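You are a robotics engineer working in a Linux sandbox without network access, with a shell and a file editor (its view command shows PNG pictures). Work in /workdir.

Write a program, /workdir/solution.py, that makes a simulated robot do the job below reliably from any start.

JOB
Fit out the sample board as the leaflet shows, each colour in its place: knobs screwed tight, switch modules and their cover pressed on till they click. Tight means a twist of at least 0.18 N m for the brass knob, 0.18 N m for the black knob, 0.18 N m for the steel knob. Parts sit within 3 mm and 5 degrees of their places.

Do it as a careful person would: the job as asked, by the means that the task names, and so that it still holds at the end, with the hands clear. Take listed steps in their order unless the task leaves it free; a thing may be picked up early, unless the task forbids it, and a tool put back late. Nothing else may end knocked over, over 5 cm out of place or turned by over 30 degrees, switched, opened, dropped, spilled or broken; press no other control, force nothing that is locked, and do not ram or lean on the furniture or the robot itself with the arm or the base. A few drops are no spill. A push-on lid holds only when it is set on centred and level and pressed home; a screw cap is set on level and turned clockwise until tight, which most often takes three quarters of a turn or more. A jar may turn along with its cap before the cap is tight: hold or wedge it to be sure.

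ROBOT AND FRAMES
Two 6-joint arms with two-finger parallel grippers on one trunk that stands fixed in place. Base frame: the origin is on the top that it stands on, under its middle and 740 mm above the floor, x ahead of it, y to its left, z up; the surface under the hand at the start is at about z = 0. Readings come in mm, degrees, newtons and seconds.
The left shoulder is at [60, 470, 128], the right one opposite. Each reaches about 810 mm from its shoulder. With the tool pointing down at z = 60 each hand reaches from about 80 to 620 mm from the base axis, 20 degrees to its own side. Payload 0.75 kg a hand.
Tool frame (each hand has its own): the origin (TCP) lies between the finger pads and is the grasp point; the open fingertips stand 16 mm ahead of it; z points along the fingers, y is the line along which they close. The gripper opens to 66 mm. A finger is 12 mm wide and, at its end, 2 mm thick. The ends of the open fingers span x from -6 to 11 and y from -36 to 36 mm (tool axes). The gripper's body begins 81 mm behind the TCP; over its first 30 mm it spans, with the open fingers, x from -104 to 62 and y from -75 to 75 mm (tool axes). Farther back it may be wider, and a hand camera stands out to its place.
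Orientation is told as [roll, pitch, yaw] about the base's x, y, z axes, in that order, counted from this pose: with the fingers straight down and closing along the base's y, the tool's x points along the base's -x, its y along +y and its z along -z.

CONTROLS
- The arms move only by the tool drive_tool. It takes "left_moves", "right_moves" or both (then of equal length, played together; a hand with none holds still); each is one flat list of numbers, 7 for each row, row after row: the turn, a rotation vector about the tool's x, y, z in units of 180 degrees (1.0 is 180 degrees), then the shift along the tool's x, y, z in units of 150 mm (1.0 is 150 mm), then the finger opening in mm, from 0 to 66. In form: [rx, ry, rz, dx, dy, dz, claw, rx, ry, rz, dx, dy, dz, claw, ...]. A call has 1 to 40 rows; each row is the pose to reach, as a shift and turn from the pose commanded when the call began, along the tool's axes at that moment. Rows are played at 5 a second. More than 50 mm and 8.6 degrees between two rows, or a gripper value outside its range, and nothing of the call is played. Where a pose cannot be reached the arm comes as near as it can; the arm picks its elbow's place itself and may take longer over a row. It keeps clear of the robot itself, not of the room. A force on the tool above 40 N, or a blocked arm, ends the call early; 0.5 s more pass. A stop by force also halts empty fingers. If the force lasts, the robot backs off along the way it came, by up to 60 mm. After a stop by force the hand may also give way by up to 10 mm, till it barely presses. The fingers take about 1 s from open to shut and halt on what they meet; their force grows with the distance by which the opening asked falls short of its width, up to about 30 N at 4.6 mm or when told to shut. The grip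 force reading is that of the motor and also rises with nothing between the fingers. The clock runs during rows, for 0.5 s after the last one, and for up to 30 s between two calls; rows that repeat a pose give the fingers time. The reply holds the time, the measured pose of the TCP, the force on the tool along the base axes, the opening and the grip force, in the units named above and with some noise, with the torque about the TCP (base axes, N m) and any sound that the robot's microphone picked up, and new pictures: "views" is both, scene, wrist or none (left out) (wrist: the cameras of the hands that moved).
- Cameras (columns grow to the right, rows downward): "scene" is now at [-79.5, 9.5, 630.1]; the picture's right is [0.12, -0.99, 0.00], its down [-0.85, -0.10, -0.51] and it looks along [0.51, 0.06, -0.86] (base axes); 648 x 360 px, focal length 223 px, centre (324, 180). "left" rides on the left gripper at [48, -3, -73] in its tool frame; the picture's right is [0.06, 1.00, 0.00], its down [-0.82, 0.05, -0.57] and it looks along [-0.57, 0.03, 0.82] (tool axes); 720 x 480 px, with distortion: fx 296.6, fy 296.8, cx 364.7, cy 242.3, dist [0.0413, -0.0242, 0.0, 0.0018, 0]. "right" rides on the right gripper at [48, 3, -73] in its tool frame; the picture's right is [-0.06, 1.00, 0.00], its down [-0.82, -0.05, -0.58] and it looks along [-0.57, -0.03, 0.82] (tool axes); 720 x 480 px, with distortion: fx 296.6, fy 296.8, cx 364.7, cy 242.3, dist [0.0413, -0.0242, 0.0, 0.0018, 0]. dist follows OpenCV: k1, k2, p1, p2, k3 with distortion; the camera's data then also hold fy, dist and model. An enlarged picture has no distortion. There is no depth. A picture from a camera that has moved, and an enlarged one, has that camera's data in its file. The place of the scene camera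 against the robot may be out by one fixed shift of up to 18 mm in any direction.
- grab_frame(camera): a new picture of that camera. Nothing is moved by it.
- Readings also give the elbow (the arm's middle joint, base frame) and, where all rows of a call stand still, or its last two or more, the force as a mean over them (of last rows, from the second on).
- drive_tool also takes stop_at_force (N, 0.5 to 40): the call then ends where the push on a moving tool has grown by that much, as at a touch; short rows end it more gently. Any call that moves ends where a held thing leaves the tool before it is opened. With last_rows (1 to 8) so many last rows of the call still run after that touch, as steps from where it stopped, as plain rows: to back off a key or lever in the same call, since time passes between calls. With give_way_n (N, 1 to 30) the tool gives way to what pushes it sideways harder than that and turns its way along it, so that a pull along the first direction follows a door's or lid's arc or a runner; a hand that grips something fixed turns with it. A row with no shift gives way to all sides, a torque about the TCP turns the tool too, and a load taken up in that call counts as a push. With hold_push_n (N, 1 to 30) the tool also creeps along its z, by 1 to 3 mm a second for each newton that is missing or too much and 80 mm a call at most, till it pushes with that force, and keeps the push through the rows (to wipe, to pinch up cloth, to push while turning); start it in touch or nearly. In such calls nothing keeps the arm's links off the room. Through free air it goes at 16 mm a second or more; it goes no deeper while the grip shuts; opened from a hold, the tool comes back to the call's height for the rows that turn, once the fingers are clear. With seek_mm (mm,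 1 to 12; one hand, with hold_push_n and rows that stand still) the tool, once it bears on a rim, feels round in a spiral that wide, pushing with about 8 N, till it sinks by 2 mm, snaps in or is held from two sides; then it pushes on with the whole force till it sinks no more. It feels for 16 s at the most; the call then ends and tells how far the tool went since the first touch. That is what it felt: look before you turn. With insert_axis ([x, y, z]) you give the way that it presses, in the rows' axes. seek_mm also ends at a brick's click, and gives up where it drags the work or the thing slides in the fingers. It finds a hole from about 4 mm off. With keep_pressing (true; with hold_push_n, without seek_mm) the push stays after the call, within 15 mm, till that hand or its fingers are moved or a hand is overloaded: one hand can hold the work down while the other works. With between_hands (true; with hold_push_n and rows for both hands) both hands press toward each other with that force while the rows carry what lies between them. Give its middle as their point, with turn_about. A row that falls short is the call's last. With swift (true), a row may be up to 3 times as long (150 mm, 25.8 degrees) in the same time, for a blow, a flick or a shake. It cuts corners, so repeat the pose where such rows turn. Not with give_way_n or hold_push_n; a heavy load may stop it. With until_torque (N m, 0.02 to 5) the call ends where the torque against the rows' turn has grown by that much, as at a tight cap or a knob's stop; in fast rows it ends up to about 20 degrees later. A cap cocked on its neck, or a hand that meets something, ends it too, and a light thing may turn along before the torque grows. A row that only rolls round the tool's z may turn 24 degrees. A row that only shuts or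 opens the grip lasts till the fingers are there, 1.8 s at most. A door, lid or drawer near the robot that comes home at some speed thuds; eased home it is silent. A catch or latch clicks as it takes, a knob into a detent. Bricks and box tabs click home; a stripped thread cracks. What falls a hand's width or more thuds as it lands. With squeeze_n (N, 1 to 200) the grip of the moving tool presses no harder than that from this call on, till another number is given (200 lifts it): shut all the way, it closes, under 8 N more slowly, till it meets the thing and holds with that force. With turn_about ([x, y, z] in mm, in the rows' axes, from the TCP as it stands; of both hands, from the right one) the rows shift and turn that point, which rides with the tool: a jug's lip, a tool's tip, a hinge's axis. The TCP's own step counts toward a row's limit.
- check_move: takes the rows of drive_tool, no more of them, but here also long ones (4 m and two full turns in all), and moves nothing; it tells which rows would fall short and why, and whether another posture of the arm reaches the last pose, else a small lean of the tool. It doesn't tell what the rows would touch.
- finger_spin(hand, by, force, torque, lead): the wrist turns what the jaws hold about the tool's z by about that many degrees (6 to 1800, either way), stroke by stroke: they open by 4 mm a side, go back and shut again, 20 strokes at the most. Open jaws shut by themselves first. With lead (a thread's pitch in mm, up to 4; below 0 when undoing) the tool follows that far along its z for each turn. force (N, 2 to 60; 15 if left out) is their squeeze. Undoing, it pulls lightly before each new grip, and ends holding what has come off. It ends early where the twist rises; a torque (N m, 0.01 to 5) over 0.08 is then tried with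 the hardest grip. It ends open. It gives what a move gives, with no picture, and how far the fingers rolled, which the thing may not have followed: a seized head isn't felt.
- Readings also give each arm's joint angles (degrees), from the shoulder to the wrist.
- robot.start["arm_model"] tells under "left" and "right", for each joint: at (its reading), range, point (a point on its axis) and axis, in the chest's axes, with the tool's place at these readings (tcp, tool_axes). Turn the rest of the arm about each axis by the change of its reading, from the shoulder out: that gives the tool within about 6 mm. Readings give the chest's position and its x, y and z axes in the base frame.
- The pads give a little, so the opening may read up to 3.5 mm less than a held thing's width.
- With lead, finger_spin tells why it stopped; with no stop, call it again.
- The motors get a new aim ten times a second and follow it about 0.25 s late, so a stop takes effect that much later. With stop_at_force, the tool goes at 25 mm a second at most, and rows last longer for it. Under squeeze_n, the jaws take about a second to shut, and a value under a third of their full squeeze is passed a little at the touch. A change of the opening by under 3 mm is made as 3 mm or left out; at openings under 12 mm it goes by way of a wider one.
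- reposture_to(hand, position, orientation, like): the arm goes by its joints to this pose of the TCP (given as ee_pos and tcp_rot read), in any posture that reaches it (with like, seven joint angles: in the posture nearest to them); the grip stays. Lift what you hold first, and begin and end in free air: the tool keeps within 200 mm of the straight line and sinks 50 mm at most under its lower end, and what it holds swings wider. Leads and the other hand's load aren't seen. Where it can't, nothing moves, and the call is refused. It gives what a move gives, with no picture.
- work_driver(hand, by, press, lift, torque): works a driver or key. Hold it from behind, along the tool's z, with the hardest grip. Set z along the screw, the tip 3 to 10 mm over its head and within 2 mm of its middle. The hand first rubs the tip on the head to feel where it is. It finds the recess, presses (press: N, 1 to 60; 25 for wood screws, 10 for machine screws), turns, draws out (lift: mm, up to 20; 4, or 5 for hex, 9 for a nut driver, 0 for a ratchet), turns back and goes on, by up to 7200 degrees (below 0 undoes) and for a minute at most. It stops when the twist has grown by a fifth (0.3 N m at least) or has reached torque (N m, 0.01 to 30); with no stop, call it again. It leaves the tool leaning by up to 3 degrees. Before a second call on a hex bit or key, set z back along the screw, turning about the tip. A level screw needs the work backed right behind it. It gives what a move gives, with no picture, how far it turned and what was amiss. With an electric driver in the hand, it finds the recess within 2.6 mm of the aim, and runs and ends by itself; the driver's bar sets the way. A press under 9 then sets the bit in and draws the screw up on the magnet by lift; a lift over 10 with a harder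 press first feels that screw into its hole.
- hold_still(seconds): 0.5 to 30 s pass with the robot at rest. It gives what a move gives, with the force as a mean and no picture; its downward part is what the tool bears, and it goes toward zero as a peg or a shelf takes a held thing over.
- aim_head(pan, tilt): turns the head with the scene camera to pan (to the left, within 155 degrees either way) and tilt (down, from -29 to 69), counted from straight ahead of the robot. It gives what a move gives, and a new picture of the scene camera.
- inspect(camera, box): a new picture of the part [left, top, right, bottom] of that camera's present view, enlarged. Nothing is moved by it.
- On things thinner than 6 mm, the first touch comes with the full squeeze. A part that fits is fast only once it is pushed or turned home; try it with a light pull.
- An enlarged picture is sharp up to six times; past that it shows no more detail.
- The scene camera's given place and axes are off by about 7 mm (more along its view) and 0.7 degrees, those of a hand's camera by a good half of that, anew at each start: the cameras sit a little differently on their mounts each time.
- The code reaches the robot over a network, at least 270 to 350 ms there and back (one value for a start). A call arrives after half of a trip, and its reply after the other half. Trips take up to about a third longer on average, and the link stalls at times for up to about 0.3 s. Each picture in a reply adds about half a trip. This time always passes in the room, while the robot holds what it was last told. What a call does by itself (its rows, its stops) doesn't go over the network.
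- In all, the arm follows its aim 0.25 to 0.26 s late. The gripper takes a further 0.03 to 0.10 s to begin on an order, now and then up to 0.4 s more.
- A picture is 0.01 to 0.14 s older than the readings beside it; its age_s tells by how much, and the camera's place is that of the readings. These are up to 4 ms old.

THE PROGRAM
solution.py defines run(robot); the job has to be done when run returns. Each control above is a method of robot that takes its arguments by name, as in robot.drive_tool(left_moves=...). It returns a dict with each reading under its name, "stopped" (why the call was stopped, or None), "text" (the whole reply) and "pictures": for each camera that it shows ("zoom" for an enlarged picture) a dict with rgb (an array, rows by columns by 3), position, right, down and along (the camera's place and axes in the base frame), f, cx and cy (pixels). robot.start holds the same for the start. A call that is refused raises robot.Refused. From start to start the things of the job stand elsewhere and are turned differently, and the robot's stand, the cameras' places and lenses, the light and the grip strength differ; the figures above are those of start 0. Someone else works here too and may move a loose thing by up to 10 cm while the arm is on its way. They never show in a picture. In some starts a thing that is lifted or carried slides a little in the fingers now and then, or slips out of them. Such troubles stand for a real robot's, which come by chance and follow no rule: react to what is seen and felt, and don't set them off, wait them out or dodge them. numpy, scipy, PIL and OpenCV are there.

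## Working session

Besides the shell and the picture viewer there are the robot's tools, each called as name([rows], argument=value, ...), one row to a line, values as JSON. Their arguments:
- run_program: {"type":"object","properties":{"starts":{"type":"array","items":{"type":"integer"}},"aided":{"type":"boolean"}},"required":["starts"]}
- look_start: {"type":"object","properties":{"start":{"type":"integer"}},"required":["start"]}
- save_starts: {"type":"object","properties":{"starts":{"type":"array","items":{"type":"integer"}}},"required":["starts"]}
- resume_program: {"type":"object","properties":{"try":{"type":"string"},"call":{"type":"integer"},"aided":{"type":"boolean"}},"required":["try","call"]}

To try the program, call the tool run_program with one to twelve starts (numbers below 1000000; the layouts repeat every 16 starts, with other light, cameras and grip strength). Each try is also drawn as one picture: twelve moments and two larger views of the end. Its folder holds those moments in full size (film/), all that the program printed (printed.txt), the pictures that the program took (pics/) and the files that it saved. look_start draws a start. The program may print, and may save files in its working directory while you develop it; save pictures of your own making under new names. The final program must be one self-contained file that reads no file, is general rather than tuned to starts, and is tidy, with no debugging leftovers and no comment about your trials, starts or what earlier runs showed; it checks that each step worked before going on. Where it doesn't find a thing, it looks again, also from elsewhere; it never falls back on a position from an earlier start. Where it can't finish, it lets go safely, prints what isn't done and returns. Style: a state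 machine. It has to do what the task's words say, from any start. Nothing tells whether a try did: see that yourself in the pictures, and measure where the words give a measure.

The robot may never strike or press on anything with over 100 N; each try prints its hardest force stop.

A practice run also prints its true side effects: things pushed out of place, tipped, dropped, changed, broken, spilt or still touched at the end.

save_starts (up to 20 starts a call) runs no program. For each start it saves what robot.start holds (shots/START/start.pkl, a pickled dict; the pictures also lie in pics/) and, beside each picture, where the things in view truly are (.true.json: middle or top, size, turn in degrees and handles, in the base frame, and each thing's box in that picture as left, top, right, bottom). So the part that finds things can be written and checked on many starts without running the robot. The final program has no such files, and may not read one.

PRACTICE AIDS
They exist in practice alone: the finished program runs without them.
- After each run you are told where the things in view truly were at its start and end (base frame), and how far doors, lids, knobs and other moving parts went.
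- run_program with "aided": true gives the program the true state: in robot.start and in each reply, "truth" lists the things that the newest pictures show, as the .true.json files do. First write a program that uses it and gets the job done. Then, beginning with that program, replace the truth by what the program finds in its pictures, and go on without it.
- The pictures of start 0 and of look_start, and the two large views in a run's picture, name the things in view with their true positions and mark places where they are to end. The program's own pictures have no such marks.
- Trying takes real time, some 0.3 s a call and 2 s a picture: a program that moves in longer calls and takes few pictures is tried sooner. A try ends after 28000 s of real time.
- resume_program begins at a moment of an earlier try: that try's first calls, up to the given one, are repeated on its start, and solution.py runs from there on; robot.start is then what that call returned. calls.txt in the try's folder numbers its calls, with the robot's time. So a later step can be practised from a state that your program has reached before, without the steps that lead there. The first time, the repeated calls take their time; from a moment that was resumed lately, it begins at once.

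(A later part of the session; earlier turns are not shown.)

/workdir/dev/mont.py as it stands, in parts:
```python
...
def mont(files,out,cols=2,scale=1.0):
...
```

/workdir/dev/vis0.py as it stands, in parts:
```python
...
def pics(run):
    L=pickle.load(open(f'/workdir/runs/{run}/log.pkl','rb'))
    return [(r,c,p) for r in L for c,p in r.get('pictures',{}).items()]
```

View /tmp/a.png

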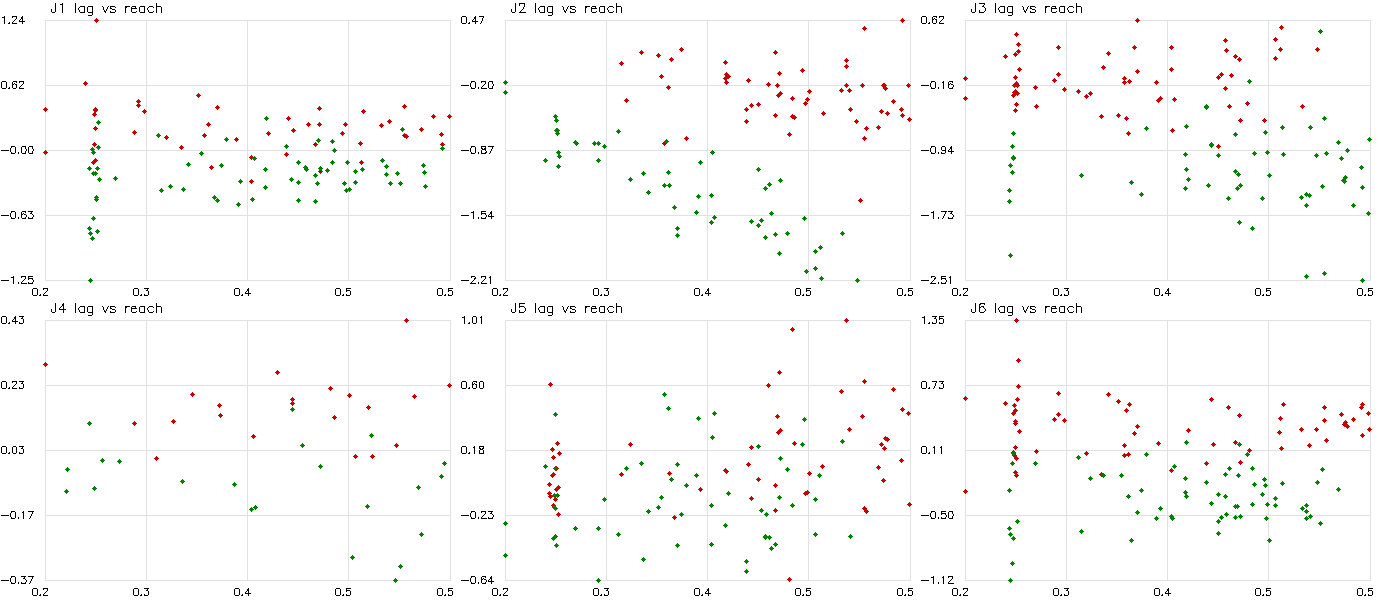

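View /tmp/b.png

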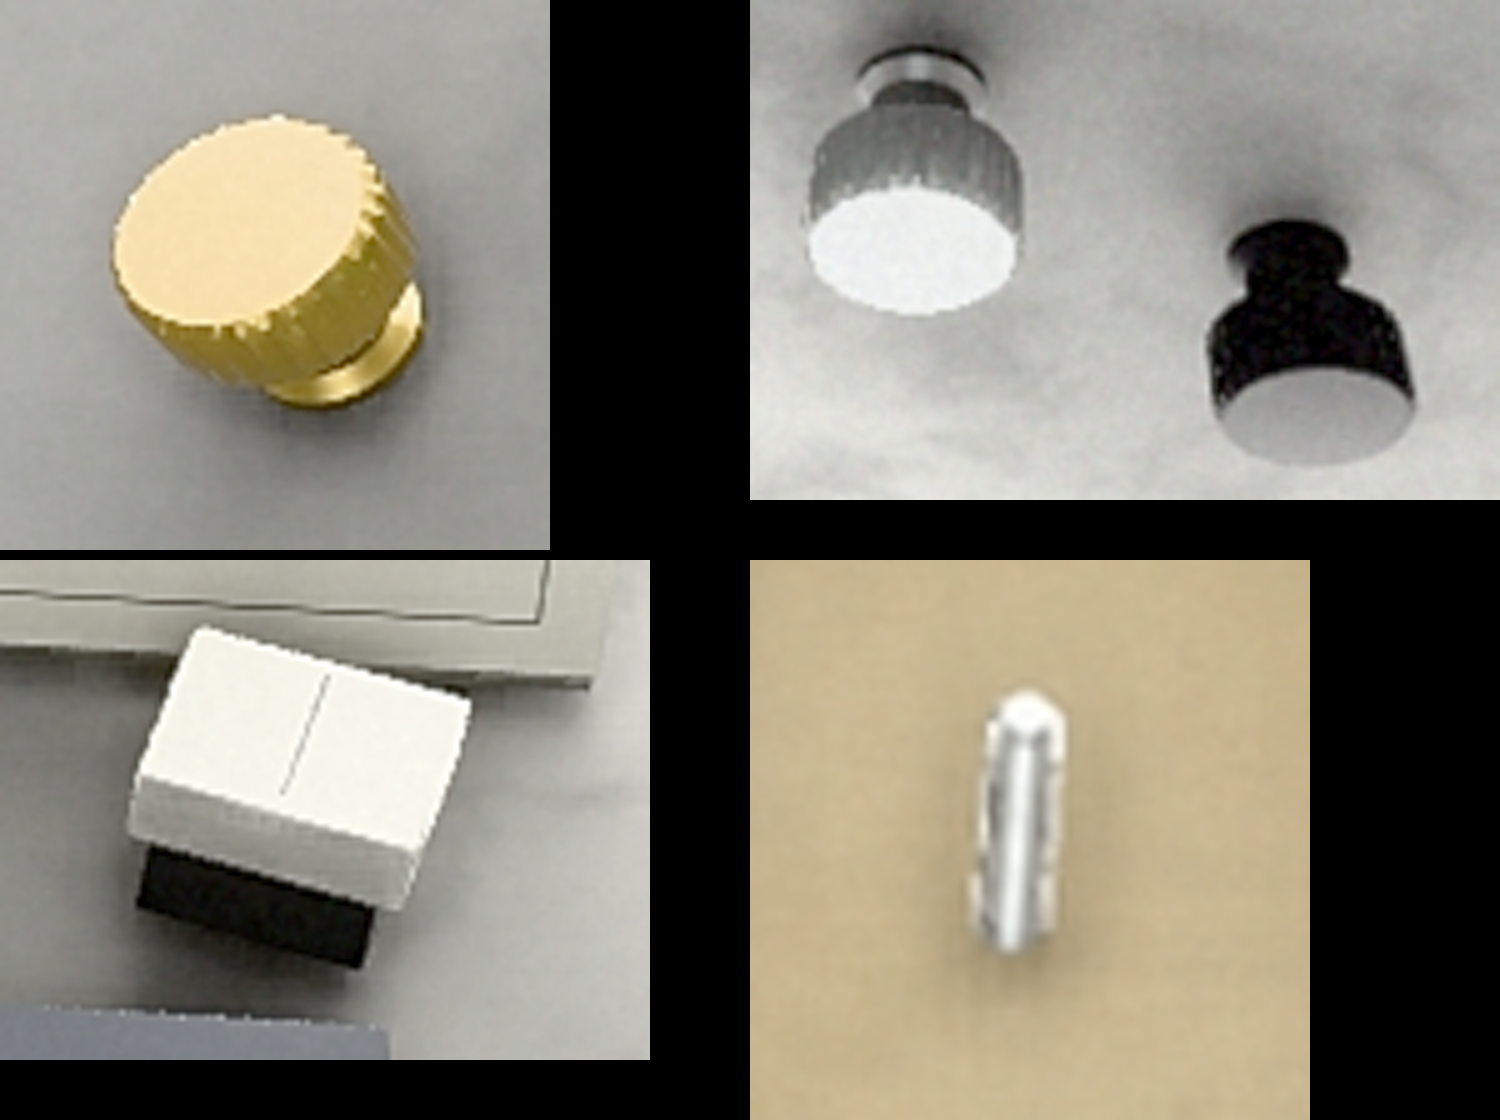

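```bash
cd /workdir; ls; ls dev; cat dev/kin0.py; cat dev/xlib2.py
```

```text
dev
pics
runs
shots
solution.py
start0
e1.py
e2.py
e3.py
e4.py
e5.py
k1.py
kin0.py
m1.py
m10.py
m11.py
m2.py
m3.py
m4.py
m5.py
m6.py
m7.py
m8.py
m9.py
mont.py
plot.py
vis0.py
vis1.py
xlib.py
xlib2.py
import numpy as np, pickle
from scipy.spatial.transform import Rotation as Rot
from scipy.optimize import least_squares
np.set_printoptions(precision=2,suppress=True,linewidth=170)
R0=np.diag([-1.,1.,-1.])
def rpy2R(r): return Rot.from_euler('xyz',r,degrees=True).as_matrix()@R0
def mkT(R,p):
    T=np.eye(4); T[:3,:3]=R; T[:3,3]=p; return T
IDX=[0,1,3,4,5,6]
class Kin:
    def __init__(s,m):
        s.q0=np.radians(np.array(m['at'])[IDX]); s.pt=np.array(m['point'])[IDX]+[0,0,128]; s.ax=np.array(m['axis'])[IDX]
        s.ax/=np.linalg.norm(s.ax,axis=1)[:,None]
        s.T0=mkT(Rot.from_matrix(np.array(m['tool_axes']).T).as_matrix(),np.array(m['tcp'])+[0,0,128])
    def fk(s,q,full=False):
        T=np.eye(4); A=[];P=[]
        for j in range(6):
            A.append(T[:3,:3]@s.ax[j]); P.append(T[:3,:3]@s.pt[j]+T[:3,3])
            R=Rot.from_rotvec(s.ax[j]*(q[j]-s.q0[j])).as_matrix()
            T=T@mkT(R,s.pt[j]-R@s.pt[j])
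        T=T@s.T0; A=np.array(A);P=np.array(P)
        J=np.vstack([np.cross(A,T[:3,3]-P).T,A.T])
        return (T,J,A,P) if full else (T,J)
    def ik(s,T,q):
        q=np.array(q,float)
        for _ in range(30):
            F,J=s.fk(q); e=np.r_[T[:3,3]-F[:3,3],Rot.from_matrix(T[:3,:3]@F[:3,:3].T).as_rotvec()]
            d=np.linalg.solve(J,e); q+=d*min(1,.3/max(1e-9,abs(d).max()))
            if abs(d).max()<1e-7: break
        return q
import math, json
LOG=[]
class X:
    def __init__(s,robot):
        s.r=robot; s.last=robot.start; s.claw={'left':66,'right':66}
        s.K={h:Kin(robot.start['arm_model'][h]) for h in s.claw}
        s.C={};s.qc={}
        LOG.append(dict(robot.start,call='start',tag='start',args={},state={a:b for a,b in s.last.items() if a!='pictures'},qc={}))
    def call(s,name,tag=None,**k):
        r=getattr(s.r,name)(**k)
        if 'left_ee_pos' in r: s.last=r
        rec={a:b for a,b in r.items()}
        rec['call']=name; rec['args']=k; rec['tag']=tag; rec['state']={a:b for a,b in s.last.items() if a!='pictures'}; rec['qc']=dict(s.qc)
        LOG.append(rec)
        return r
    def pose(s,h): return mkT(rpy2R(s.last[h+'_tcp_rot']),s.last[h+'_ee_pos'])
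    def qread(s,h): return np.radians(np.array(s.last[h+'_joint angles'])[IDX])
    def q(s,h): return s.K[h].ik(s.pose(h),s.qread(h))
    def repost(s,h,p,rpy):
        r=s.call('reposture_to',hand=h,position=list(p),orientation=list(rpy))
        s.C[h]=mkT(rpy2R(rpy),p); s.qc[h]=s.K[h].ik(s.C[h],s.qread(h)); LOG[-1]['qc']=dict(s.qc)
    def ik(s,h,p,rpy):
        sg=1 if h=='left' else -1
        a=-sg*math.atan2(p[1]-sg*470,p[0]-60)
        q=np.array([a,0,1.6,0,1.5,(a+sg*math.radians(rpy[2])+np.pi)%(2*np.pi)-np.pi])
        T=mkT(rpy2R(rpy),p)
        try: q=s.K[h].ik(T,q)
        except Exception: return None
        if np.linalg.norm(s.K[h].fk(q)[0][:3,3]-p)>.01: return None
        d=np.degrees(q)
        if (d<[-170,-100,28,-170,-100,-170]).any() or (d>[170,66,170,170,122,170]).any(): return None
        return q
    def play(s,h,qs,claw=None,views='none',tag=None,**k):
        if claw is not None: s.claw[h]=claw
        rows=[]
        for q in qs:
            T=s.K[h].fk(q)[0]; D=np.linalg.inv(s.C[h])@T
            rows+=list(Rot.from_matrix(D[:3,:3]).as_rotvec()/np.pi)+list(D[:3,3]/150)+[s.claw[h]]
        s.C[h]=T; s.qc[h]=np.array(q)
        r=s.call('drive_tool',tag=tag,**{h+'_moves':[float(x) for x in rows]},views=views,**k)
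        LOG[-1]['qs']=np.array(qs); LOG[-1]['hand']=h
        return r
    def goq(s,h,q,hold=1,**k):
        q0=s.qc[h]; n=1
        while True:
            qs=[q0+(q-q0)*i/n for i in range(n+1)]; Ts=[s.K[h].fk(a)[0] for a in qs]
            if all(np.linalg.norm(a[:3,3]-b[:3,3])<40 and Rot.from_matrix(a[:3,:3].T@b[:3,:3]).magnitude()<.145 for a,b in zip(Ts,Ts[1:])): break
            n+=1+n//4
        qs=qs[1:]+[q]*hold
        while len(qs)>40: s.play(h,qs[:36]); qs=qs[36:]
        return s.play(h,qs,**k)
    def go(s,h,p,rpy,**k): return s.goq(h,s.ik(h,np.array(p,float),rpy),**k)
    def show(s,h,t=''):
        L=s.last
        print(t,'t',L['time_s'],L[h+'_ee_pos'],L[h+'_tcp_rot'],'F',L[h+'_contact_force'],'T',L[h+'_ft_torque'],'w',L[h+'_gripper_width'],L[h+'_gripper_force'],'dq',np.degrees(s.qc[h]-s.q(h)),L['stopped'])
    def truth(s):
        T={}
        for t in s.r.start['truth']:
            n=t['name']
            if n in T: n+='2'
            T[n]=t
        return T
    def zoom(s,cam,pic,Xw,half,tag=None):
        d=np.array(Xw)-pic['position']; z=d@pic['along']
        u,v=pic['cx']+pic['f']*(d@pic['right'])/z, pic['cy']+pic['f']*(d@pic['down'])/z
        H,W=pic['rgb'].shape[:2]
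        hw=half; hh=half*H/W
        u=min(max(u,hw),W-hw); v=min(max(v,hh),H-hh)
        return s.call('inspect',tag=tag,camera=cam,box=[int(u-hw),int(v-hh),int(u+hw),int(v+hh)])
def dump():
    pickle.dump(LOG,open('log.pkl','wb'))
```

```bash
cd /workdir; cat dev/vis0.py; cat dev/vis1.py; cat dev/m4.py; cat dev/m5.py; cat dev/mont.py
```

```text
import numpy as np, cv2, pickle
from scipy.spatial.transform import Rotation as Rot
from scipy.optimize import least_squares
from PIL import Image
def camT(p):
    R=np.array([p['right'],p['down'],p['along']]).T
    u,s,v=np.linalg.svd(R); T=np.eye(4); T[:3,:3]=u@v; T[:3,3]=p['position']; return T
def projc(p,Xc):
    x=Xc[...,0]/Xc[...,2]; y=Xc[...,1]/Xc[...,2]
    if p.get('dist') is not None:
        k1,k2,p1,p2,k3=p['dist']; r2=x*x+y*y; g=1+k1*r2+k2*r2*r2+k3*r2**3
        x,y=x*g+2*p1*x*y+p2*(r2+2*x*x), y*g+p1*(r2+2*y*y)+2*p2*x*y
    return np.stack([p['cx']+p['f']*x,p['cy']+p.get('fy',p['f'])*y],-1)
def proj(p,T,X): return projc(p,(np.asarray(X,float)-T[:3,3])@T[:3,:3])
def rect(p,T,z,x0,x1,y0,y1,s):
    xs=np.arange(x1,x0,-1/s); ys=np.arange(y1,y0,-1/s)
    X=np.stack(np.broadcast_arrays(xs[:,None],ys[None,:],z),-1)
    uv=proj(p,T,X).astype(np.float32)
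    return cv2.remap(p['rgb'],uv[...,0],uv[...,1],cv2.INTER_CUBIC)
def pics(run):
    L=pickle.load(open(f'/workdir/runs/{run}/log.pkl','rb'))
    return [(r,c,p) for r in L for c,p in r.get('pictures',{}).items()]
from vis0 import *
np.set_printoptions(precision=2,suppress=True,linewidth=170)
def mkT(R,p):
    T=np.eye(4); T[:3,:3]=R; T[:3,3]=p; return T
def rect_edges(cx,cy,z,sx,sy,step=4,margin=1.5):
    P=[];N=[]
    for n,(hn,ht) in (((1,0),(sx/2,sy/2)),((-1,0),(sx/2,sy/2)),((0,1),(sy/2,sx/2)),((0,-1),(sy/2,sx/2))):
        k=max(2,int(round((2*ht-2*margin)/step))+1)
        for t in np.linspace(-1,1,k):
            P.append([n,t,(0 if n[0] else 1)]); 
    return P
def board_pts(g,step=5):
    P=[];N=[];K=[]
    def add(cx,cy,z,sx,sy,nx,ny,kind):
        for n in ((1,0),(-1,0),(0,1),(0,-1)):
            k=ny if n[0] else nx
            for t in np.linspace(-.9,.9,k):
                P.append([cx+(n[0]*sx/2 if n[0] else t*sx/2),cy+(n[1]*sy/2 if n[1] else t*sy/2),z]); N.append([n[0],n[1],0]); K.append(kind)
    add(0,0,g['top'],230,350,40,60,0)
    for i in range(4):
        y=g['y0']-g['pitch']*i
        add(g['sx'],y,g['top'],g['sw'],g['sw'],10,10,1)
        if i<3: add(g['dx'],y,g['top'],g['dl'],g['dw'],20,11,1)
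    add(g['fx'],y,g['fz'],g['fl'],g['fw'],20,10,2)
    for s in (-1,1): add(g['fx']+s*g['hp'],y,g['fz'],g['hl'],g['hw'],7,6,3)
    return np.array(P),np.array(N,float),np.array(K)
G0=dict(top=22,y0=125,pitch=85,sx=-66,sw=51.2,dx=40,dl=101.2,dw=57.2,fx=40,fz=28,fl=94,fw=46,hp=18.5,hl=30.6,hw=24.6)
def search(p,img,T,P,N,K,L,off=.5):
    uv=proj(p,T,P); t=proj(p,T,P+np.cross([0,0,1.],N)*.5)-uv; t/=np.linalg.norm(t,axis=1)[:,None]
    n=np.stack([-t[:,1],t[:,0]],1); n*=np.sign(((proj(p,T,P+N*.5)-uv)*n).sum(1))[:,None]
    s=np.arange(-L-1,L+1.01,.5)
    pr=0
    for a in (-2,-1,0,1,2):
        xy=(uv[:,None]+n[:,None]*s[None,:,None]+a*t[:,None]-off).astype(np.float32)
        pr=pr+cv2.remap(img,xy[...,0],xy[...,1],cv2.INTER_LINEAR,borderMode=cv2.BORDER_REPLICATE)/5
    ch=(pr[...,2]-pr[...,0])/(pr.sum(2)+40); lum=pr.mean(2)
    d=lambda a:a[:,2:]-a[:,:-2]
    sc=np.where((K==1)[:,None],d(ch)*400,np.where((K==2)[:,None],-d(lum),np.where((K==3)[:,None],d(lum),np.hypot(d(lum),d(ch)*300))))
    s=s[1:-1]
    i=np.argmax(sc[:,1:-1]*np.exp(-.5*(s[1:-1]/L/.8)**2),1)+1; r=np.arange(len(P))
    a,b,c=sc[r,i-1],sc[r,i],sc[r,i+1]
    o=s[i]+.5*np.clip(.5*(a-c)/np.minimum(a-2*b+c,-1e-6),-1,1)
    H,W=img.shape[:2]; z=((P-T[:3,3])@T[:3,2])
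    ok=(b>6)&(uv>4).all(1)&(uv[:,0]<W-4)&(uv[:,1]<H-4)&(z>20)&(b>=a)&(b>=c)&(np.linalg.norm((P-T[:3,3])@T[:3,:2],axis=1)<1.6*z)
    return uv+n*o[:,None],n,ok
def pert(T,x):
    U=T.copy(); U[:3,:3]=Rot.from_rotvec(x[:3]).as_matrix()@T[:3,:3]; U[:3,3]+=x[3:6]; return U
def fit(p,T,P,N,K,Ls=(30,20,12,8,4,2.5)):
    img=cv2.GaussianBlur(p['rgb'].astype(np.float32),(0,0),.7)
    for L in Ls:
        q,n,ok=search(p,img if L<10 else cv2.GaussianBlur(img,(0,0),1.2),T,P,N,K,L)
        if ok.sum()<20: return T,0,9,None
        s=least_squares(lambda x:((proj(p,pert(T,x),P[ok])-q[ok])*n[ok]).sum(1),np.zeros(6),loss='cauchy',f_scale=max(.3,L/10),x_scale=[.003]*3+[1]*3)
        T=pert(T,s.x)
    inl=abs(s.fun)<1
    return T,inl.sum(),np.sqrt(np.mean(s.fun[inl]**2)),(np.where(ok)[0][inl],q[ok][inl],n[ok][inl])
def draw(p,T,P,idx=None):
    im=p['rgb'].copy(); z=((P-T[:3,3])@T[:3,2]); uv=proj(p,T,P)
    for i,u in enumerate(uv):
        if z[i]>10 and abs(u).max()<2000: cv2.circle(im,(int(u[0]),int(u[1])),1,(0,255,0) if idx is None or i in idx else (255,0,0),-1)
    return im
from vis1 import *
from kin0 import *
D=pickle.load(open('/tmp/cal.pkl','rb'))
def err(A,B): return np.r_[(A[:3,3]-B[:3,3]),np.degrees(Rot.from_matrix(A[:3,:3]@B[:3,:3].T).as_rotvec())]
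W=np.array([1,1,1,4,4,4.])
def feats(d):
    T,J,A,P=d['kin'].fk(d['q'],True)
    g=np.array([0,0,-1.])
    # gravity lever of three lumped masses
    pts=[(P[1]+P[2])/2,(P[2]+P[4])/2,(P[4]+T[:3,3])/2]; m=[1,.9,1.0]; last=[1,3,5]
    tau=np.array([sum(mm*np.cross(p-P[j],g)@A[j] for p,mm,l in zip(pts,m,last) if j<=l) for j in range(6)])/1000
    return tau
for d in D:
    d['tau']=feats(d); d['dir']=np.sign(d['qs'][-1]-d['qs'][0])
    d['Tw']=mkT(d['T'][:3,:3],d['T'][:3,3]+d['B']); d['T0w']=mkT(d['T0'][:3,:3],d['T0'][:3,3]+d['B'])
    d['mount']=np.linalg.inv(d['M'])@d['T0w']
def small(x): return mkT(Rot.from_rotvec(np.radians(x[3:6])).as_matrix(),x[:3])
for mode in ['off','off+sag','off+sag+back','off+sag+back+scale','off+sag+back+base','off+sag+back+sin']:
  print(mode)
  for s in (1,4,9,15):
    for h in ('left','right'):
        E=[d for d in D if d['s']==s and d['h']==h]
        if len(E)<11: continue
        def res(x):
            R=[]
            for d in E:
                dq=x[:6].copy()
                if 'sag' in mode: dq+=x[12:18]*d['tau']
                if 'back' in mode: dq+=x[18:24]*d['dir']
                if 'scale' in mode: dq+=x[24:30]*(d['q']-d['kin'].q0)
                if 'sin' in mode: dq+=x[24:30]*np.sin(d['q'])+x[30:36]*np.cos(d['q'])
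                T=d['kin'].fk(d['q']+np.radians(dq))[0]@small(x[6:12])@d['mount']
                if 'base' in mode: T=small(x[24:30])@T
                R.append(err(T,d['Tw'])*W)
            return np.r_[np.concatenate(R),x[:9]*.05,x[9:12]*1,x[12:]*.1]
        o=least_squares(res,np.zeros(36)); r=o.fun[:6*len(E)].reshape(-1,6)/W
        print(s,h[0],len(E),'rms',r.std(0),'off',o.x[:6].round(1),'mnt',o.x[6:12].round(1), o.x[12:30 if mode.count('+')>2 else 24].round(1) if mode in('off+sag+back','off+sag+back+scale') else '')
from vis1 import *
from kin0 import *
from mont import mont
def small(x): return mkT(Rot.from_rotvec(np.radians(x[3:6])).as_matrix(),x[:3])
V=[]
for s in (1,4,9,15):
    for r,c,p in pics(f'005_start{s}'):
        if r['tag']=='finger' and r[c+'_gripper_width']>10:
            M=mkT(rpy2R(r[c+'_tcp_rot']),r[c+'_ee_pos'])
            V.append(dict(s=s,h=c,p=p,w=r[c+'_gripper_width'],mount=np.linalg.inv(M)@camT(p),img=cv2.GaussianBlur(p['rgb'].astype(np.float32).mean(2),(0,0),.8)))
for h in ('left','right'):
    ms=[v['mount'] for v in V if v['h']==h]; m=mkT(Rot.from_matrix([a[:3,:3] for a in ms]).mean().as_matrix(),np.mean([a[:3,3] for a in ms],0)); print(h,np.round(m,4).tolist())
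    for v in V:
        if v['h']==h: v['mount']=m
# points: A, A', B, C, D   (y from the pad face outward)
F0=np.array([[5,0,16],[5,2,16],[-5,0,16],[-10,0,-25],[16,25,-20.]])
v66=[v for v in V if v['s']==4 and v['h']=='left']
obs=[(0,-1,[(254,181),(248,180),(259,207),(145,480),(0,240)]),(0,1,[(470,192),(476,192),(463,217),(552,480),(720,277)]),(2,-1,[(319,183),(313,183),(320,210),(254,480),(90,257)]),(2,1,[(407,189),(413,190),(404,215),(447,480),(620,282)])]
def fp(F,w,sg): return (F+[0,w/2,0])*[1,sg,1]
def res(x):
    F=F0+x[6:].reshape(5,3); R=[]
    for i,sg,u in obs:
        v=v66[i]; uv=proj(v['p'],small(x[:6])@v['mount'],fp(F,v['w'],sg)); u=np.array(u,float)
        R+=list((uv[:3]-u[:3]).ravel())
        for a,b in((2,3),(1,4)):
            t=uv[b]-uv[a]; t/=np.linalg.norm(t); d=u[b]-uv[a]; R.append(t[0]*d[1]-t[1]*d[0])
    return np.r_[R,x[:3]*.05,x[3:6]*2,x[6:]*np.array([[.1,5,5],[.1,.1,.5],[.1,.5,.1],[.02,.1,1],[.02,.02,1]]).ravel(),F[0,0]+F[2,0]]
o=least_squares(res,np.zeros(21)); F0=F0+o.x[6:].reshape(5,3); print(o.x[:6],F0,abs(o.fun).max())
SEG=[(0,2,8,.12,.88),(2,3,25,.04,.8),(1,4,25,.04,.75)]
def samples(F,w):
    P=[];D=[];S=[]
    for sg in(-1,1):
        G=fp(F,w,sg)
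        for k,(a,b,n,t0,t1) in enumerate(SEG):
            for t in np.linspace(t0,t1,n): P.append(G[a]+t*(G[b]-G[a])); D.append((G[b]-G[a])/np.linalg.norm(G[b]-G[a])); S.append(sg*(1 if k<2 else -1))
    return np.array(P),np.array(D),np.array(S)
def srch(v,T,F,L):
    P,D,S=samples(F,v['w']); p=v['p']; uv=proj(p,T,P); t=proj(p,T,P+D*.3)-uv; t/=np.linalg.norm(t,axis=1)[:,None]
    n=np.stack([-t[:,1],t[:,0]],1)*S[:,None]; s=np.arange(-L-1,L+1.01,.5)
    pr=sum(cv2.remap(v['img'],*[(uv[:,None]+n[:,None]*s[None,:,None]+a*t[:,None]-.5).astype(np.float32)[...,k] for k in(0,1)],cv2.INTER_LINEAR,borderMode=cv2.BORDER_REPLICATE) for a in(-1,0,1))/3
    sc=(pr[:,2:]-pr[:,:-2]); s=s[1:-1]; i=np.argmax((sc/(pr[:,:-2]+20))[:,1:-1],1)+1; r=np.arange(len(P))
    for _ in range(3): i=np.clip(i+(sc[r,i+1]>sc[r,i])*1-(sc[r,i-1]>sc[r,i])*1,1,len(s)-2)
    a,b,c=sc[r,i-1],sc[r,i],sc[r,i+1]; o=s[i]+.5*np.clip(.5*(a-c)/np.minimum(a-2*b+c,-1e-6),-1,1)
    ok=(b>4)&(uv>5).all(1)&(uv[:,0]<715)&(uv[:,1]<475)
    return uv+n*o[:,None],n,ok
keys=sorted({(v['s'],v['h']) for v in V}); x=np.zeros(15+6*len(keys))
def TT(x,v): k=keys.index((v['s'],v['h'])); return small(x[15+6*k:21+6*k])@v['mount']
for L,free in((40,0),(25,0),(12,0),(6,1),(3,1),(2,1)):
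    F=F0+x[:15].reshape(5,3); O=[srch(v,TT(x,v),F,L) for v in V]
    def res(x):
        F=F0+x[:15].reshape(5,3); m=x[15:].reshape(-1,6)
        R=[((proj(v['p'],TT(x,v),samples(F,v['w'])[0])-q)*n).sum(1)[ok] for v,(q,n,ok) in zip(V,O)]
        return np.r_[np.concatenate(R),(m*[.02,.02,.02,1,1,1]).ravel(),x[:15]*(np.array([[.1,.1,.1],[.1,.1,.1],[.1,.1,.1],[.02,.02,1],[.02,.02,1]]).ravel() if free else 10),10*(F[0,0]+F[2,0]),10*(F[0,2]+F[2,2]-32)]
    o=least_squares(res,x,loss='cauchy',f_scale=max(.4,L/8),max_nfev=12); x=o.x
    print(L,np.median(abs(o.fun)),(abs(o.fun)<1).mean())
F=F0+x[:15].reshape(5,3); print(F)
for k,m in zip(keys,x[15:].reshape(-1,6)): print(k,m)
mont([draw(v['p'],TT(x,v),samples(F,v['w'])[0]) for v in V[::4]],'/tmp/a.png',3,.66)
import sys,numpy as np
from PIL import Image, ImageDraw
def mont(files,out,cols=2,scale=1.0):
    ims=[Image.open(f).convert('RGB') if isinstance(f,str) else Image.fromarray(f) for f in files]
    ims=[i.resize((int(i.width*scale),int(i.height*scale)),Image.LANCZOS) for i in ims]
    w=max(i.width for i in ims);h=max(i.height for i in ims)
    M=Image.new('RGB',(w*cols,h*((len(ims)+cols-1)//cols)))
    for k,i in enumerate(ims):
        if isinstance(files[k],str): ImageDraw.Draw(i).text((3,3),files[k].split('/')[-1],fill=(255,0,255))
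        M.paste(i,(w*(k%cols),h*(k//cols)))
    M.save(out)
if __name__=='__main__':
    mont(sys.argv[4:],sys.argv[1],int(sys.argv[2]),float(sys.argv[3]))
```

View /workdir/start0/pics/000_scene.png

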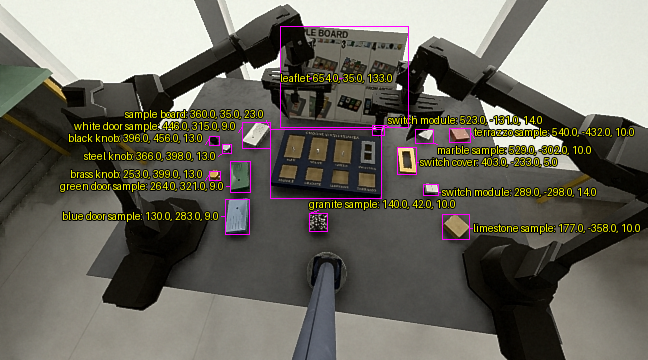

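```bash
cd /workdir; ls runs; ls runs/005_start1/pics | head -60; python3 - <<'E'
import pickle
for s in range(16):
    import json,glob
    T={}
    for f in sorted(glob.glob(f'shots/{s}/pics/*.true.json')):
        d=json.load(open(f))
        if s==0 and 'scene' in f: print(json.dumps(d)[:900])
E
```

```text
002_start1
003_start0
004_start0
005_start1
005_start15
005_start4
005_start9
006_start1
006_start4
007_start1
008_start1
000_left.json
000_left.png
000_right.json
000_right.png
000_scene.json
000_scene.png
003_scene.json
003_scene.png
004_zoom.json
004_zoom.png
005_zoom.json
005_zoom.png
006_zoom.json
006_zoom.png
007_zoom.json
007_zoom.png
008_zoom.json
008_zoom.png
009_left.json
009_left.png
011_left.json
011_left.png
012_left.json
012_left.png
013_left.json
013_left.png
015_left.json
015_left.png
017_left.json
017_left.png
018_left.json
018_left.png
020_left.json
020_left.png
021_left.json
021_left.png
023_left.json
023_left.png
024_left.json
024_left.png
026_left.json
026_left.png
027_left.json
027_left.png
028_left.json
028_left.png
033_left.json
033_left.png
034_left.json
034_left.png
035_left.json
035_left.png
037_left.json
037_left.png
039_right.json
039_right.png
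041_right.json
041_right.png
042_right.json
042_right.png
{"time_s": 0.0, "things": [{"name": "marble sample", "centre": [529.0, -302.0, 10.0], "size": [50.0, 50.0, 20.0], "yaw": 63.0, "tilt": 0, "foot_top_z": [0.0, 20.0], "box": [415, 129, 433, 143]}, {"name": "granite sample", "centre": [140.0, 42.0, 10.0], "size": [50.0, 50.0, 20.0], "yaw": -173.0, "tilt": 0, "foot_top_z": [0.0, 20.0], "box": [309, 213, 327, 231]}, {"name": "limestone sample", "centre": [177.0, -358.0, 10.0], "size": [50.0, 50.0, 20.0], "yaw": -46.0, "tilt": 0, "foot_top_z": [0.0, 20.0], "box": [442, 214, 469, 239]}, {"name": "terrazzo sample", "centre": [540.0, -432.0, 10.0], "size": [50.0, 50.0, 20.0], "yaw": -75.0, "tilt": 0, "foot_top_z": [0.0, 20.0], "box": [449, 128, 470, 142]}, {"name": "blue door sample", "centre": [130.0, 283.0, 9.0], "size": [56.0, 100.0, 18.0], "yaw": 103.0, "tilt": 0, "foot_top_z": [0.0, 18.0], "box": [225, 199, 249, 234]}, {"name": "white door s
```

```bash
cd /workdir/dev; ls ../runs/004_start0/pics/*.png | wc -l; python3 - <<'E'
from vis0 import *
from mont import mont
P=pics('004_start0')
for i,(r,c,p) in enumerate(P): print(i,r['tag'],c,p['rgb'].shape,round(p['f']),np.round(p['position']))
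E
```

```text
34
0 None scene (360, 648, 3) 223 [-73.   6. 636.]
1 sceneboard zoom (360, 648, 3) 1603 [-73.   6. 636.]
2 sceneboard zoom (360, 648, 3) 1603 [-73.   6. 636.]
3 sceneboard zoom (360, 648, 3) 1603 [-73.   6. 636.]
4 sceneboard zoom (360, 648, 3) 1603 [-73.   6. 636.]
5 switch module zoom (360, 648, 3) 1336 [-73.   6. 636.]
6 switch module2 zoom (360, 648, 3) 1336 [-73.   6. 636.]
7 switch cover zoom (360, 648, 3) 1336 [-73.   6. 636.]
8 brass knob zoom (360, 648, 3) 1336 [-73.   6. 636.]
9 white door sample zoom (360, 648, 3) 1336 [-73.   6. 636.]
10 switch module right (480, 720, 3) 297 [ 242. -295.  128.]
11 switch module zoom (482, 720, 3) 674 [ 242. -295.  128.]
12 switch module right (480, 720, 3) 297 [ 289. -342.  137.]
13 switch module zoom (482, 720, 3) 674 [ 289. -342.  137.]
14 switch cover right (480, 720, 3) 297 [ 360. -228.  131.]
15 switch cover zoom (482, 720, 3) 674 [ 360. -227.  131.]
16 board right (480, 720, 3) 297 [333. -86. 180.]
17 board right (480, 720, 3) 297 [285. -85. 145.]
18 board right (480, 720, 3) 297 [ 370. -131.  161.]
19 board right (480, 720, 3) 297 [359.   2. 153.]
20 board right (480, 720, 3) 297 [358.   1. 163.]
21 brass knob left (480, 720, 3) 297 [205. 395. 130.]
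22 brass knob zoom (482, 720, 3) 827 [205. 395. 130.]
23 steel knob left (480, 720, 3) 297 [324. 394. 135.]
24 steel knob zoom (482, 720, 3) 827 [324. 394. 134.]
25 black knob left (480, 720, 3) 297 [354. 455. 137.]
26 black knob zoom (482, 720, 3) 827 [354. 455. 137.]
27 green door sample left (480, 720, 3) 297 [223. 298. 134.]
28 green door sample zoom (482, 720, 3) 828 [222. 298. 133.]
29 white door sample left (480, 720, 3) 297 [403. 321. 135.]
30 white door sample zoom (482, 720, 3) 827 [403. 321. 135.]
```

```bash
cd /workdir/dev; python3 mont.py /tmp/a.png 2 1.0 ../runs/005_start4/pics/003_scene.png ../runs/005_start4/pics/004_zoom.png ../runs/005_start4/pics/005_zoom.png ../runs/005_start4/pics/006_zoom.png ../runs/005_start4/pics/007_zoom.png ../runs/005_start4/pics/008_zoom.png; python3 -c "
from PIL import Image; print(Image.open('/tmp/a.png').size)"
```

```text
(1296, 1080)
```

View /tmp/a.png

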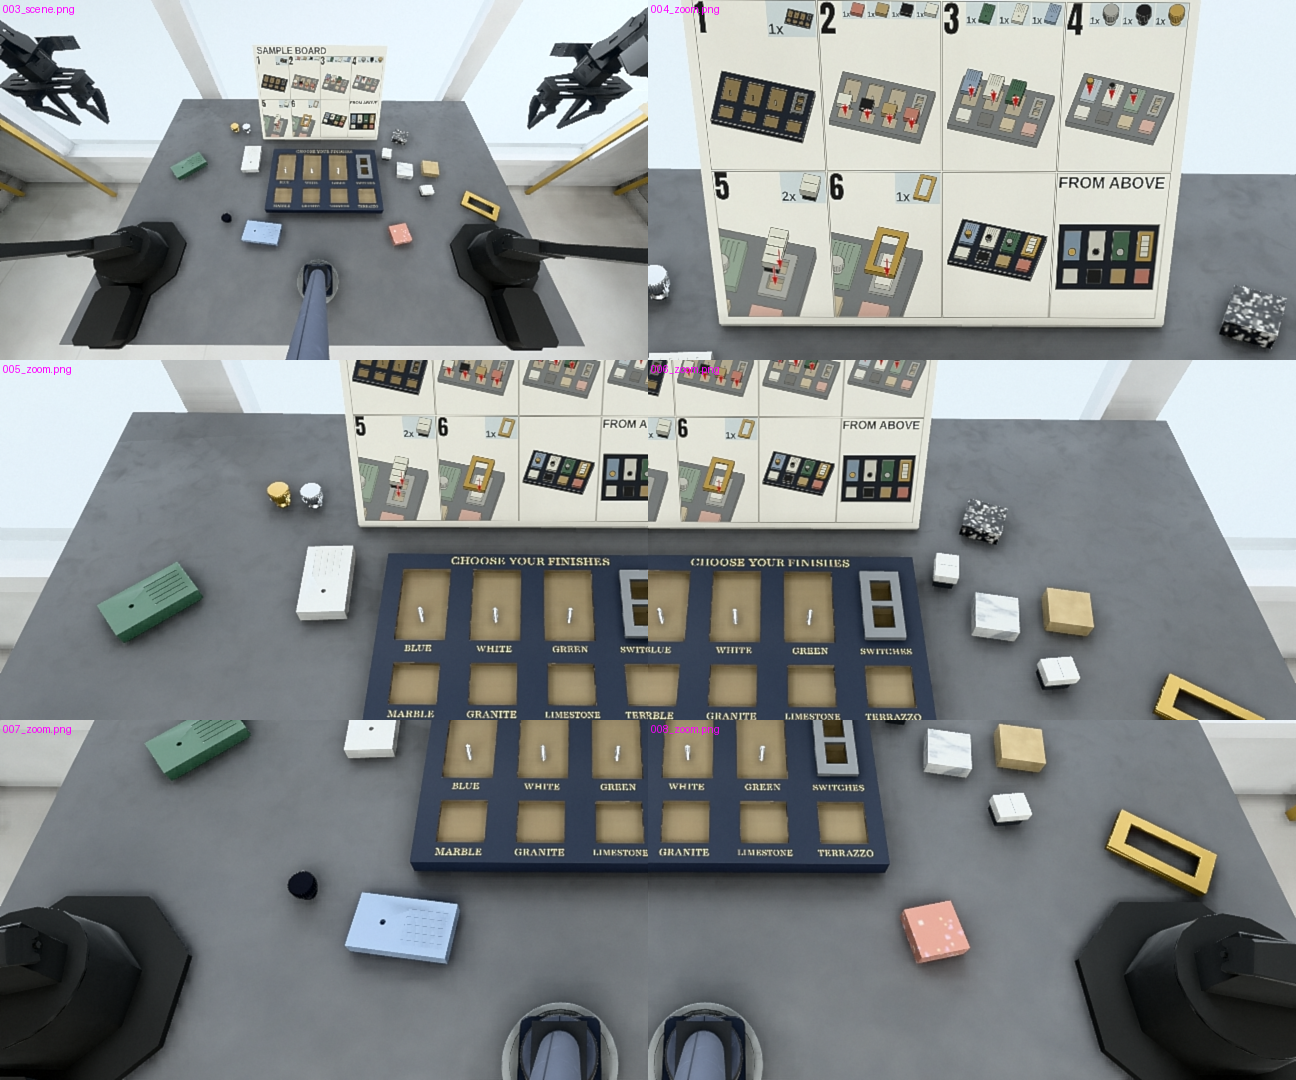

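```bash
cd /workdir/dev; python3 - <<'E'
from vis0 import *
from mont import mont
P=pics('004_start0')
mont([P[i][2]['rgb'] for i in (10,11,14,17,21,24,25,27,29)],'/tmp/b.png',3,.66)
E
```

```text
(no output)
```

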